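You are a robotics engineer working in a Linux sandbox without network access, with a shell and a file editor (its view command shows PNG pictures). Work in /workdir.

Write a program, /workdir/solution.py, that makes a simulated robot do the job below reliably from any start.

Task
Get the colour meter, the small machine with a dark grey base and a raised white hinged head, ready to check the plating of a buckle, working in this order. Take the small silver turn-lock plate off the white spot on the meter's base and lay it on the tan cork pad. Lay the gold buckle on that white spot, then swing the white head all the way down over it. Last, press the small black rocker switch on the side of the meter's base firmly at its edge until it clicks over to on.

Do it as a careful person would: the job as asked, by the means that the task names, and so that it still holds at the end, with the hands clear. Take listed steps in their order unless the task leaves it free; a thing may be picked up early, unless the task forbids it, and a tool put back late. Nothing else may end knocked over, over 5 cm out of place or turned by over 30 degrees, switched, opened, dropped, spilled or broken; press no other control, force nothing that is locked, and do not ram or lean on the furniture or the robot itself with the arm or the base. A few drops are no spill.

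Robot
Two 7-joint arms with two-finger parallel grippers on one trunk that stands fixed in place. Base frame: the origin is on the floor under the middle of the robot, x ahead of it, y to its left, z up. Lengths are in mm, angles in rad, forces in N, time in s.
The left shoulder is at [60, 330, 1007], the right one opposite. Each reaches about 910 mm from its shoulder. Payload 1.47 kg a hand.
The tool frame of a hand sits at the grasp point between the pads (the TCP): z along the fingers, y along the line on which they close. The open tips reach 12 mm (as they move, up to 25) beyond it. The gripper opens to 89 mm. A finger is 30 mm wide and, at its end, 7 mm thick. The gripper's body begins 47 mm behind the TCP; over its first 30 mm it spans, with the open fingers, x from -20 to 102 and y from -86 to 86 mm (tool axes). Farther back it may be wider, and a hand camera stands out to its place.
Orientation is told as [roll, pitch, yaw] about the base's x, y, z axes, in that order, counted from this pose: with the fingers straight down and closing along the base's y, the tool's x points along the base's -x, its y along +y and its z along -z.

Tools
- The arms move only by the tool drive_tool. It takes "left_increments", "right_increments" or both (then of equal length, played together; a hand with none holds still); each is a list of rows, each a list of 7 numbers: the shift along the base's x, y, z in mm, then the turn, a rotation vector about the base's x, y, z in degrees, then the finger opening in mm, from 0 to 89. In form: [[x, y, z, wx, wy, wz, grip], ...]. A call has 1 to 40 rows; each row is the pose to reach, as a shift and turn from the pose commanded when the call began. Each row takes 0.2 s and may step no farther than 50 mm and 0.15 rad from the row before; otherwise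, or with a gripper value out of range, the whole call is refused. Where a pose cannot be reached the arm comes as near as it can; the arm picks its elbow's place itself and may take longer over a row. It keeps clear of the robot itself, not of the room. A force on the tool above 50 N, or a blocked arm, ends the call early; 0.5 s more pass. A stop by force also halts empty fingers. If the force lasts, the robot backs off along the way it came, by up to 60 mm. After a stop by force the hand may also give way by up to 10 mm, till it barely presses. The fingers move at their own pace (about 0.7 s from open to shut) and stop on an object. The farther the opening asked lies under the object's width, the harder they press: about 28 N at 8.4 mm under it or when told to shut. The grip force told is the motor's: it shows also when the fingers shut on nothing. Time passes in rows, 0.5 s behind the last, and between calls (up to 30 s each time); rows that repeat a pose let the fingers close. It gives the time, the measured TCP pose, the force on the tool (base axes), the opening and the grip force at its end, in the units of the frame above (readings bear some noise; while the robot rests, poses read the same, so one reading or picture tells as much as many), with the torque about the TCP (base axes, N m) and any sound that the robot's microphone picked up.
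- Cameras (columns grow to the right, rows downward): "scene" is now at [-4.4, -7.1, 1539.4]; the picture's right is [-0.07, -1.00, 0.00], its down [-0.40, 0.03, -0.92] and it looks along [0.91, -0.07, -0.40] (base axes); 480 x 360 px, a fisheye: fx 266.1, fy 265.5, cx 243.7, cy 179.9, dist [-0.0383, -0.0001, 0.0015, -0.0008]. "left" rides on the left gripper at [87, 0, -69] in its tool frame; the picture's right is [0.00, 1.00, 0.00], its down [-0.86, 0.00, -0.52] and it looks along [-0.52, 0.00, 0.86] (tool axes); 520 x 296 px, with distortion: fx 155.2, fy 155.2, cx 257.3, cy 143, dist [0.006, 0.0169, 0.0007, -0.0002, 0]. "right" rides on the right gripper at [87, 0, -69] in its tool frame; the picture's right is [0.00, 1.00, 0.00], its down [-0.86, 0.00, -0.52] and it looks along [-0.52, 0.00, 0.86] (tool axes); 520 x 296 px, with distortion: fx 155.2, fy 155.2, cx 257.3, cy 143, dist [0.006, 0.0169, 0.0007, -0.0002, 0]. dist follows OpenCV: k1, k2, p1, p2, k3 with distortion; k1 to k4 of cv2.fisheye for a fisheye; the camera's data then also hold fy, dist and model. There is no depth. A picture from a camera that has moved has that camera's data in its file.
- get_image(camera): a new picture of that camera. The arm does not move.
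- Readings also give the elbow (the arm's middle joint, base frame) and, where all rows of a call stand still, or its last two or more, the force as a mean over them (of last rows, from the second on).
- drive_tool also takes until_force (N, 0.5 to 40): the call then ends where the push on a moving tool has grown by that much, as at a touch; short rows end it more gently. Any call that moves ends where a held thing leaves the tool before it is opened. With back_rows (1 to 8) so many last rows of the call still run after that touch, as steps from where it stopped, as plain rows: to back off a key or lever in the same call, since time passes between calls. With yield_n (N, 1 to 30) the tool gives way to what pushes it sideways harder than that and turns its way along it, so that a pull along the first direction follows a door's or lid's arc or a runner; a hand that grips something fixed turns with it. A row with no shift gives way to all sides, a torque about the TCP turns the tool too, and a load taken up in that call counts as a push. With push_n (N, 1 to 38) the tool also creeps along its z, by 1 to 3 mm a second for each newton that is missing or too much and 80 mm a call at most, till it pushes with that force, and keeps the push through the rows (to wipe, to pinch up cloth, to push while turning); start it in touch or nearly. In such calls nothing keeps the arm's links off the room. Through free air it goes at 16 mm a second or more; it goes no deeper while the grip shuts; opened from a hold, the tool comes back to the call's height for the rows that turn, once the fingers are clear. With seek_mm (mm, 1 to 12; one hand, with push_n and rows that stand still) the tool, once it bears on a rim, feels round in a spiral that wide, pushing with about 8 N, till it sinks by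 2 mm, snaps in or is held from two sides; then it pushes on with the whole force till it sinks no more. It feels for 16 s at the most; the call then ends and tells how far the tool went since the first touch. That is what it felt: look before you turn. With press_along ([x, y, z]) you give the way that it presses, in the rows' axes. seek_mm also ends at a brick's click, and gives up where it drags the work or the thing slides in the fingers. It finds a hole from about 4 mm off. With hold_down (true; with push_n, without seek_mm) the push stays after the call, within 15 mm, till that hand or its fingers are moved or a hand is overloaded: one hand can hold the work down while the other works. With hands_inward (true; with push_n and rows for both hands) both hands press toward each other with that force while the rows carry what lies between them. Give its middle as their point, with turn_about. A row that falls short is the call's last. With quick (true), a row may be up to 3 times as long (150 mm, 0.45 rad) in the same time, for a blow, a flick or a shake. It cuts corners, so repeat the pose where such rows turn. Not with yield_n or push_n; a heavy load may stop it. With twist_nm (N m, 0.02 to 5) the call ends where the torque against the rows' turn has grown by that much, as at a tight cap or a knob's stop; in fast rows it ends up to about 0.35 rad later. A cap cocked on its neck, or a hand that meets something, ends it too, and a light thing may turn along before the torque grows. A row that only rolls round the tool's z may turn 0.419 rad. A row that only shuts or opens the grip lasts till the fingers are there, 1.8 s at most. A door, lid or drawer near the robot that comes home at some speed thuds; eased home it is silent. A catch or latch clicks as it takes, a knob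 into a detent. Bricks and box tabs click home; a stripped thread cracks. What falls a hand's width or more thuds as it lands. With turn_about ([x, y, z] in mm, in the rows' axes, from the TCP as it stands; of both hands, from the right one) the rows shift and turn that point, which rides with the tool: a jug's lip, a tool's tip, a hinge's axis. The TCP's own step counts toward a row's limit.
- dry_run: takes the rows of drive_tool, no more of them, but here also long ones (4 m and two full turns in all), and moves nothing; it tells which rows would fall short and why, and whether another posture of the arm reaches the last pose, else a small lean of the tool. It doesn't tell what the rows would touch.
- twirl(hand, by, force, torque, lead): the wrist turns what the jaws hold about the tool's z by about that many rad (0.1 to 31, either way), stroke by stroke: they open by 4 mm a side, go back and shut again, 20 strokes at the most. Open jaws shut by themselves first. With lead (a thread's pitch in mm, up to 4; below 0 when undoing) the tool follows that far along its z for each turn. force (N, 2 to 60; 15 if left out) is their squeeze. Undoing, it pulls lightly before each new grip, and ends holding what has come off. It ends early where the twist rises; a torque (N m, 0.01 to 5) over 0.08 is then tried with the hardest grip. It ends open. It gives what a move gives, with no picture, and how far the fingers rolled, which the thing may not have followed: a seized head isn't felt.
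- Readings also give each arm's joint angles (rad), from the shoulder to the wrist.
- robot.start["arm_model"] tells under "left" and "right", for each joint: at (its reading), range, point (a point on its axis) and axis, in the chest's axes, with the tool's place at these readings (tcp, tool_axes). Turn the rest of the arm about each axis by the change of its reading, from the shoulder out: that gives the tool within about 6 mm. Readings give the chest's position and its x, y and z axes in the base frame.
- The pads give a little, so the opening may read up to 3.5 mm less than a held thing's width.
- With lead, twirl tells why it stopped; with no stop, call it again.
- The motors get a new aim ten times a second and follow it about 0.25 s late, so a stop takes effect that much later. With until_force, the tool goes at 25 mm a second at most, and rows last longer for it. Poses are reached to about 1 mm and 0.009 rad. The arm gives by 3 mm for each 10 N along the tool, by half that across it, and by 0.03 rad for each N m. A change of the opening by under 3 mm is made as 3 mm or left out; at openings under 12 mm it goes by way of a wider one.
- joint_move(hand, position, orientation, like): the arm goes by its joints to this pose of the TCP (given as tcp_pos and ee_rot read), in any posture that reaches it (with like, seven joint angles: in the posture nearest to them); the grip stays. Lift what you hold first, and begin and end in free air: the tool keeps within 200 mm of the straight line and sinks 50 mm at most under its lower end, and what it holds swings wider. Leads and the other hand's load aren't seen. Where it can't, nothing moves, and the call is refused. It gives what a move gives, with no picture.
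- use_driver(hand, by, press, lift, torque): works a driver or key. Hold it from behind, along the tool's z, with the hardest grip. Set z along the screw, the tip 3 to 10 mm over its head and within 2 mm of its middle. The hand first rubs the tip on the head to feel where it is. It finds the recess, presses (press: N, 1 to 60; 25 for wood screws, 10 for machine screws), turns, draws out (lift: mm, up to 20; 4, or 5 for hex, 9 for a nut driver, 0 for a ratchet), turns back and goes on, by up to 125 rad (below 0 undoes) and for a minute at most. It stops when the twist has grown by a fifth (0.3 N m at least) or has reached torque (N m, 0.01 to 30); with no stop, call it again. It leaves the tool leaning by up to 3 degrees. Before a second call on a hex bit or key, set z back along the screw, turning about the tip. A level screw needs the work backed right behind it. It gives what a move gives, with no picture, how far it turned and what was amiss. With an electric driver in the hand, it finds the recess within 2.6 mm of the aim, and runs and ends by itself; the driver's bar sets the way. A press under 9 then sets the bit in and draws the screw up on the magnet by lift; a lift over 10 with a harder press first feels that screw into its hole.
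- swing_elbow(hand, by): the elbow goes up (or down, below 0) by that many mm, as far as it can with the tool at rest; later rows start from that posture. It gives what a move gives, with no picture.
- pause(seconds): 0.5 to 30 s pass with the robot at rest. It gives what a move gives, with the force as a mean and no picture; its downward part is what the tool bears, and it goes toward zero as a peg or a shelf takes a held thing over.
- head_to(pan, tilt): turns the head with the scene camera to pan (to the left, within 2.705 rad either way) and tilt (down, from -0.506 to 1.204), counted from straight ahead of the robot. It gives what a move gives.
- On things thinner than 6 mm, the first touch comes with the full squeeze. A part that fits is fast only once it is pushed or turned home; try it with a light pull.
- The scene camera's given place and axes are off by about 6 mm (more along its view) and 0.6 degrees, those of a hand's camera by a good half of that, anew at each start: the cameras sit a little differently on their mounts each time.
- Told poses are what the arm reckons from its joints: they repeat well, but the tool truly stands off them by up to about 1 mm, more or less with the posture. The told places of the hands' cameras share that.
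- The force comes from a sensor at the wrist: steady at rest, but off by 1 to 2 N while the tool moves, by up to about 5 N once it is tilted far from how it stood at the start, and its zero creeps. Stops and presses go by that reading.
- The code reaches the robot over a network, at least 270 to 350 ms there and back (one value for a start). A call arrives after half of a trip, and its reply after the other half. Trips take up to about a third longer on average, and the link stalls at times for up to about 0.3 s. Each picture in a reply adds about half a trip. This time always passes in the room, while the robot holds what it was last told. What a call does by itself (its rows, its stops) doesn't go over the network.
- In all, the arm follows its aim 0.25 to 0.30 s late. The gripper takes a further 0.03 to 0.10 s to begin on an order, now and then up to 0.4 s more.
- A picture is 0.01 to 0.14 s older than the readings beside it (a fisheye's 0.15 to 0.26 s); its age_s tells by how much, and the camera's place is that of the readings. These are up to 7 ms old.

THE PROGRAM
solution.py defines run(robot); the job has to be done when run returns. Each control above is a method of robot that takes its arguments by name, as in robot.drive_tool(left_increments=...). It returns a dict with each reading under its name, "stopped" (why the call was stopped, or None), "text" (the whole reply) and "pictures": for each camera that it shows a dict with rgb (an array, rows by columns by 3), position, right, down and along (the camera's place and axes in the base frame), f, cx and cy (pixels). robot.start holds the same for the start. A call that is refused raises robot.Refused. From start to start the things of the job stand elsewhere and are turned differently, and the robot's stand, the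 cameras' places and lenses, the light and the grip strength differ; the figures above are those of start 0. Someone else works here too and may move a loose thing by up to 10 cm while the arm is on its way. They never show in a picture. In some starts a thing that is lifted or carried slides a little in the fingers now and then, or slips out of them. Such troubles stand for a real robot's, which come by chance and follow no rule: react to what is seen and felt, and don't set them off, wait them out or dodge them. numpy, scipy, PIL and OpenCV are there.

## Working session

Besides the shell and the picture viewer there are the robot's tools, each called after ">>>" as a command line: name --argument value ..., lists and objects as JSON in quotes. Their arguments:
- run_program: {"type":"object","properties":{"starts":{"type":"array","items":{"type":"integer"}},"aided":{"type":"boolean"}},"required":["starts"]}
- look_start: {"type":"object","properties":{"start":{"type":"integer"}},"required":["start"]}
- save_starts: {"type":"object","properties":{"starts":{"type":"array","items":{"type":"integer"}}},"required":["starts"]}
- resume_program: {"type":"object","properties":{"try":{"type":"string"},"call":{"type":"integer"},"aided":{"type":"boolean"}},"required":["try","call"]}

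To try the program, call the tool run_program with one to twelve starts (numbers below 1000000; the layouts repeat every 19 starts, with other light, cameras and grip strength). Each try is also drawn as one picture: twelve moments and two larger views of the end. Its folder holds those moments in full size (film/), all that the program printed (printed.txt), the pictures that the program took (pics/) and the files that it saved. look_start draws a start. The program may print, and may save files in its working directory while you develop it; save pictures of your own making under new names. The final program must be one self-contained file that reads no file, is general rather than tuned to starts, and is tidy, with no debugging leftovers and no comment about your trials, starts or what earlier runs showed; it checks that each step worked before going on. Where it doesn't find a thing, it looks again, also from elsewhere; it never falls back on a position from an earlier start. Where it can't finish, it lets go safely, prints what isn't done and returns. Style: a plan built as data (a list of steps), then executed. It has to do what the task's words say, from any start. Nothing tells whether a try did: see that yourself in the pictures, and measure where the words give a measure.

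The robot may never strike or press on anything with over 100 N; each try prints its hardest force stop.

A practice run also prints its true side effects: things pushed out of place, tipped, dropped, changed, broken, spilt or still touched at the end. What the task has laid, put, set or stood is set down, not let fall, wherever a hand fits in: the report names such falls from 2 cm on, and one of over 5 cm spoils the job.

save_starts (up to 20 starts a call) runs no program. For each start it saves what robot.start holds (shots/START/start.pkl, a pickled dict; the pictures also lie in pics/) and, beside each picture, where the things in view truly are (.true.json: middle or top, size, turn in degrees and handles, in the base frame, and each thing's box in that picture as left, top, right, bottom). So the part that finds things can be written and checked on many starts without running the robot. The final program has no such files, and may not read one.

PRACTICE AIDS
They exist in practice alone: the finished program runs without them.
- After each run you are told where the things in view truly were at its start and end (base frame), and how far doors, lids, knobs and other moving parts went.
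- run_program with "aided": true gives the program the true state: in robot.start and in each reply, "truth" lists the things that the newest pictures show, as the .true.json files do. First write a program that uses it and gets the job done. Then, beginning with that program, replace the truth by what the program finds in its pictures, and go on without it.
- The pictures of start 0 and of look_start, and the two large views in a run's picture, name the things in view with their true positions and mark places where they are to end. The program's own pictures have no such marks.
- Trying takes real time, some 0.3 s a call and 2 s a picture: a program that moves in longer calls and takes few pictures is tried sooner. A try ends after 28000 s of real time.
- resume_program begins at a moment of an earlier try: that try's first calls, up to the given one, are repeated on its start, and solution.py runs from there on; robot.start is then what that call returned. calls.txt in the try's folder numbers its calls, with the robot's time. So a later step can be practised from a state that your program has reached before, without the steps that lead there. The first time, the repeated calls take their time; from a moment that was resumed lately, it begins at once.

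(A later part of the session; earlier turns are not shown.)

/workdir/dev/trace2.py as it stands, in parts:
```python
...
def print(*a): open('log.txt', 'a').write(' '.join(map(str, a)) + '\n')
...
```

>>> run_program --starts '[301,302,303]'

```text
start 301: the program ran to its end; ended at 192 s after 77 calls; force stops 0; side effects: none; picture: runs/040_start301/film.png
truly, at the start (base frame, mm): turn-lock plate middle [635.0, 50.0, 1033.0], turned -90.0 degrees; cork pad middle [781.0, -260.0, 1004.0], turned 146.0 degrees; buckle middle [698.0, 224.0, 1002.0], turned 19.0 degrees; colour meter stage top [635.0, 50.0, 1025.0], turned 180.0 degrees; colour meter head middle [701.0, 50.0, 1148.0], turned to 64.5 degrees (shut 0.0, open 65.0)
truly, at the end (base frame, mm): turn-lock plate middle [780.0, -259.0, 1016.0], turned -90.0 degrees; cork pad middle [781.0, -260.0, 1004.0], turned 146.0 degrees; buckle middle [631.0, 50.0, 1027.0], turned 64.0 degrees; colour meter head middle [662.0, 51.0, 1077.0], turned to 1.9 degrees (shut 0.0, open 65.0); colour meter switch middle [680.0, -25.0, 1013.0], turned to 7.0 degrees (shut -7.0, open 7.0)
truly, parts that move: colour meter head turns from 0 (shut) to 65 (open) degrees: 64.5 at the start, 1.9 to 64.5 on the way, 1.9 at the end; counting scale tare key slides from 0 (shut) to 2 (open) mm: -0 at the start, -0 to -0 on the way, -0 at the end; sample key slides from 0 (shut) to 2 (open) mm: -0 at the start, -0 to -0 on the way, -0 at the end; colour meter switch turns from -7 (shut) to 7 (open) degrees: -7 at the start, -7 to 7 on the way, 7 at the end
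Done: look over the bench.
Done: lay the turn-lock plate on the cork pad.
Done: lay the buckle on the white spot.
Done: swing the head down over the buckle.
Done: press the rocker switch on.
Done: take the hands clear.

start 302: the program ran to its end; ended at 176 s after 69 calls; force stops 0; side effects: none; picture: runs/040_start302/film.png
truly, at the start (base frame, mm): turn-lock plate middle [685.0, 0.0, 1033.0], turned -90.0 degrees; cork pad middle [823.0, -252.0, 1004.0], turned 91.0 degrees; buckle middle [668.0, 346.0, 1002.0], turned -35.0 degrees; colour meter stage top [685.0, 0.0, 1025.0], turned -180.0 degrees; colour meter head middle [751.0, 0.0, 1148.0], turned to 64.5 degrees (shut 0.0, open 65.0)
truly, at the end (base frame, mm): turn-lock plate middle [821.0, -252.0, 1016.0], turned -92.0 degrees; cork pad middle [823.0, -252.0, 1004.0], turned 91.0 degrees; buckle middle [683.0, -2.0, 1027.0], turned -41.0 degrees; colour meter stage top [685.0, 0.0, 1025.0], turned -180.0 degrees; colour meter head middle [712.0, 0.0, 1077.0], turned to 2.0 degrees (shut 0.0, open 65.0); colour meter switch middle [730.0, -76.0, 1013.0], turned to 7.0 degrees (shut -7.0, open 7.0)
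truly, parts that move: colour meter head turns from 0 (shut) to 65 (open) degrees: 64.5 at the start, 2 to 64.5 on the way, 2 at the end; counting scale tare key slides from 0 (shut) to 2 (open) mm: -0 at the start, -0 to -0 on the way, -0 at the end; sample key slides from 0 (shut) to 2 (open) mm: -0 at the start, -0 to -0 on the way, -0 at the end; colour meter switch turns from -7 (shut) to 7 (open) degrees: -7 at the start, -7 to 7 on the way, 7 at the end; counting scale pan slides from -2 (shut) to 12 (open) mm: 0.5 at the start, 0.5 to 0.5 on the way, 0.5 at the end
Done: look over the bench.
Done: lay the turn-lock plate on the cork pad.
Done: lay the buckle on the white spot.
Done: swing the head down over the buckle.
Done: press the rocker switch on.
Done: take the hands clear.

start 303: the program ran to its end; ended at 212 s after 91 calls; force stops 0; side effects: none; picture: runs/040_start303/film.png
truly, at the start (base frame, mm): turn-lock plate middle [685.0, 50.0, 1033.0], turned -90.0 degrees; cork pad middle [735.0, -176.0, 1004.0], turned 19.0 degrees; buckle middle [659.0, 464.0, 1002.0], turned 36.0 degrees; colour meter stage top [685.0, 50.0, 1025.0], turned -180.0 degrees; colour meter head middle [751.0, 50.0, 1148.0], turned to 64.5 degrees (shut 0.0, open 65.0)
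truly, at the end (base frame, mm): turn-lock plate middle [734.0, -177.0, 1016.0], turned -91.0 degrees; cork pad middle [735.0, -176.0, 1004.0], turned 19.0 degrees; buckle middle [682.0, 50.0, 1027.0], turned -1.0 degrees; colour meter stage top [685.0, 50.0, 1025.0], turned -180.0 degrees; colour meter head middle [712.0, 50.0, 1077.0], turned to 2.0 degrees (shut 0.0, open 65.0); colour meter switch middle [730.0, -26.0, 1013.0], turned to 7.0 degrees (shut -7.0, open 7.0)
truly, parts that move: colour meter head turns from 0 (shut) to 65 (open) degrees: 64.5 at the start, 2 to 64.5 on the way, 2 at the end; counting scale tare key slides from 0 (shut) to 2 (open) mm: -0 at the start, -0 to -0 on the way, -0 at the end; sample key slides from 0 (shut) to 2 (open) mm: -0 at the start, -0 to -0 on the way, -0 at the end; colour meter switch turns from -7 (shut) to 7 (open) degrees: -7 at the start, -7 to 7 on the way, 7 at the end; counting scale pan slides from -2 (shut) to 12 (open) mm: 0.5 at the start, 0.5 to 0.5 on the way, 0.5 at the end
Done: look over the bench.
Done: lay the turn-lock plate on the cork pad.
Done: lay the buckle on the white spot.
Done: swing the head down over the buckle.
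Done: press the rocker switch on.
Done: take the hands clear.
```

```bash
cd /workdir; cmp solution.py runs/038_start219/solution.py && echo "same file as the 19 tries"; python3 - <<'E'
import glob
for r in sorted(glob.glob('runs/040*')):
    L=[l.split() for l in open(r+'/calls.txt') if l[0].isdigit()]
    print(r[-3:],''.join({'drive_tool':'d','get_image':'I','joint_move':'J','head_to':'h'}[l[3]] for l in L)[4:-20])
E
```

```text
same file as the 19 tries
301 JdIIIdIdddddIddddIIdJdIIdIddddddIIdJdIdddddIddddIIdJd
302 JdIIIdIdddddIddddIIdJdIIdJdIdIdddddIddddIIdJd
303 JdIIIdIdddddIdIddddIIdJdIIdJdIdJdIddddddIIdIddddddIIdIdddddIddddIId
```

```bash
cd /workdir; python3 - <<'E'
import glob,re,cv2,numpy as np
o=[]
for r in sorted(glob.glob('runs/040*')):
    L=[l.split() for l in open(r+'/calls.txt') if l[0].isdigit()]
    s=''.join({'drive_tool':'d','get_image':'I','joint_move':'J','head_to':'h'}[l[3]] for l in L); t=[float(l[1]) for l in L]
    pics=sorted(glob.glob(r+'/pics/*.png'))[3:]
    for m in re.finditer(r'(?<=I)d{5,8}(?=II)',s[:-20]):
        a,b=m.span(); k=s[:a].count('I')
        print(r[-3:],f't={t[a]:.0f}',np.diff(t[a-1:b]).round(1))
        im=np.ascontiguousarray(np.hstack([cv2.imread(pics[j])[::-1,::-1][60:260,150:370] for j in (k-1,k+1)]))
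        cv2.putText(im,f'{r[-3:]} t={t[a]:.0f}',(3,14),0,.5,(0,255,0),1); o.append(im)
cv2.imwrite('pics/z.png',np.hstack(o))
E
```

```text
301 t=66 [3.2 2.3 1.1 1.5 3.6 2. ]
303 t=93 [3.1 2.2 1.1 1.4 2.6 1.9]
303 t=110 [3.1 2.4 1.1 1.5 4.6 2.1]
```

View /workdir/pics/z.png

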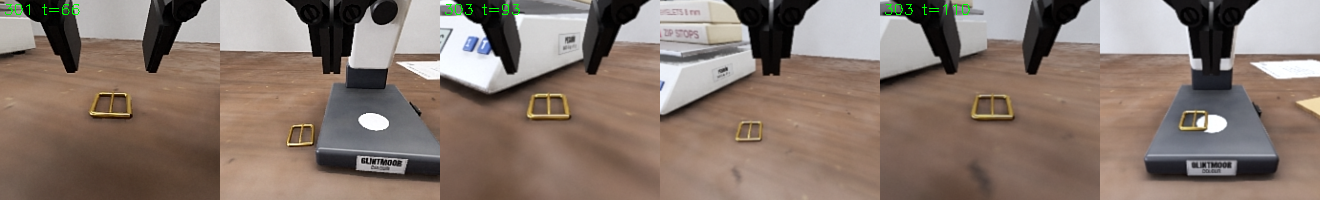

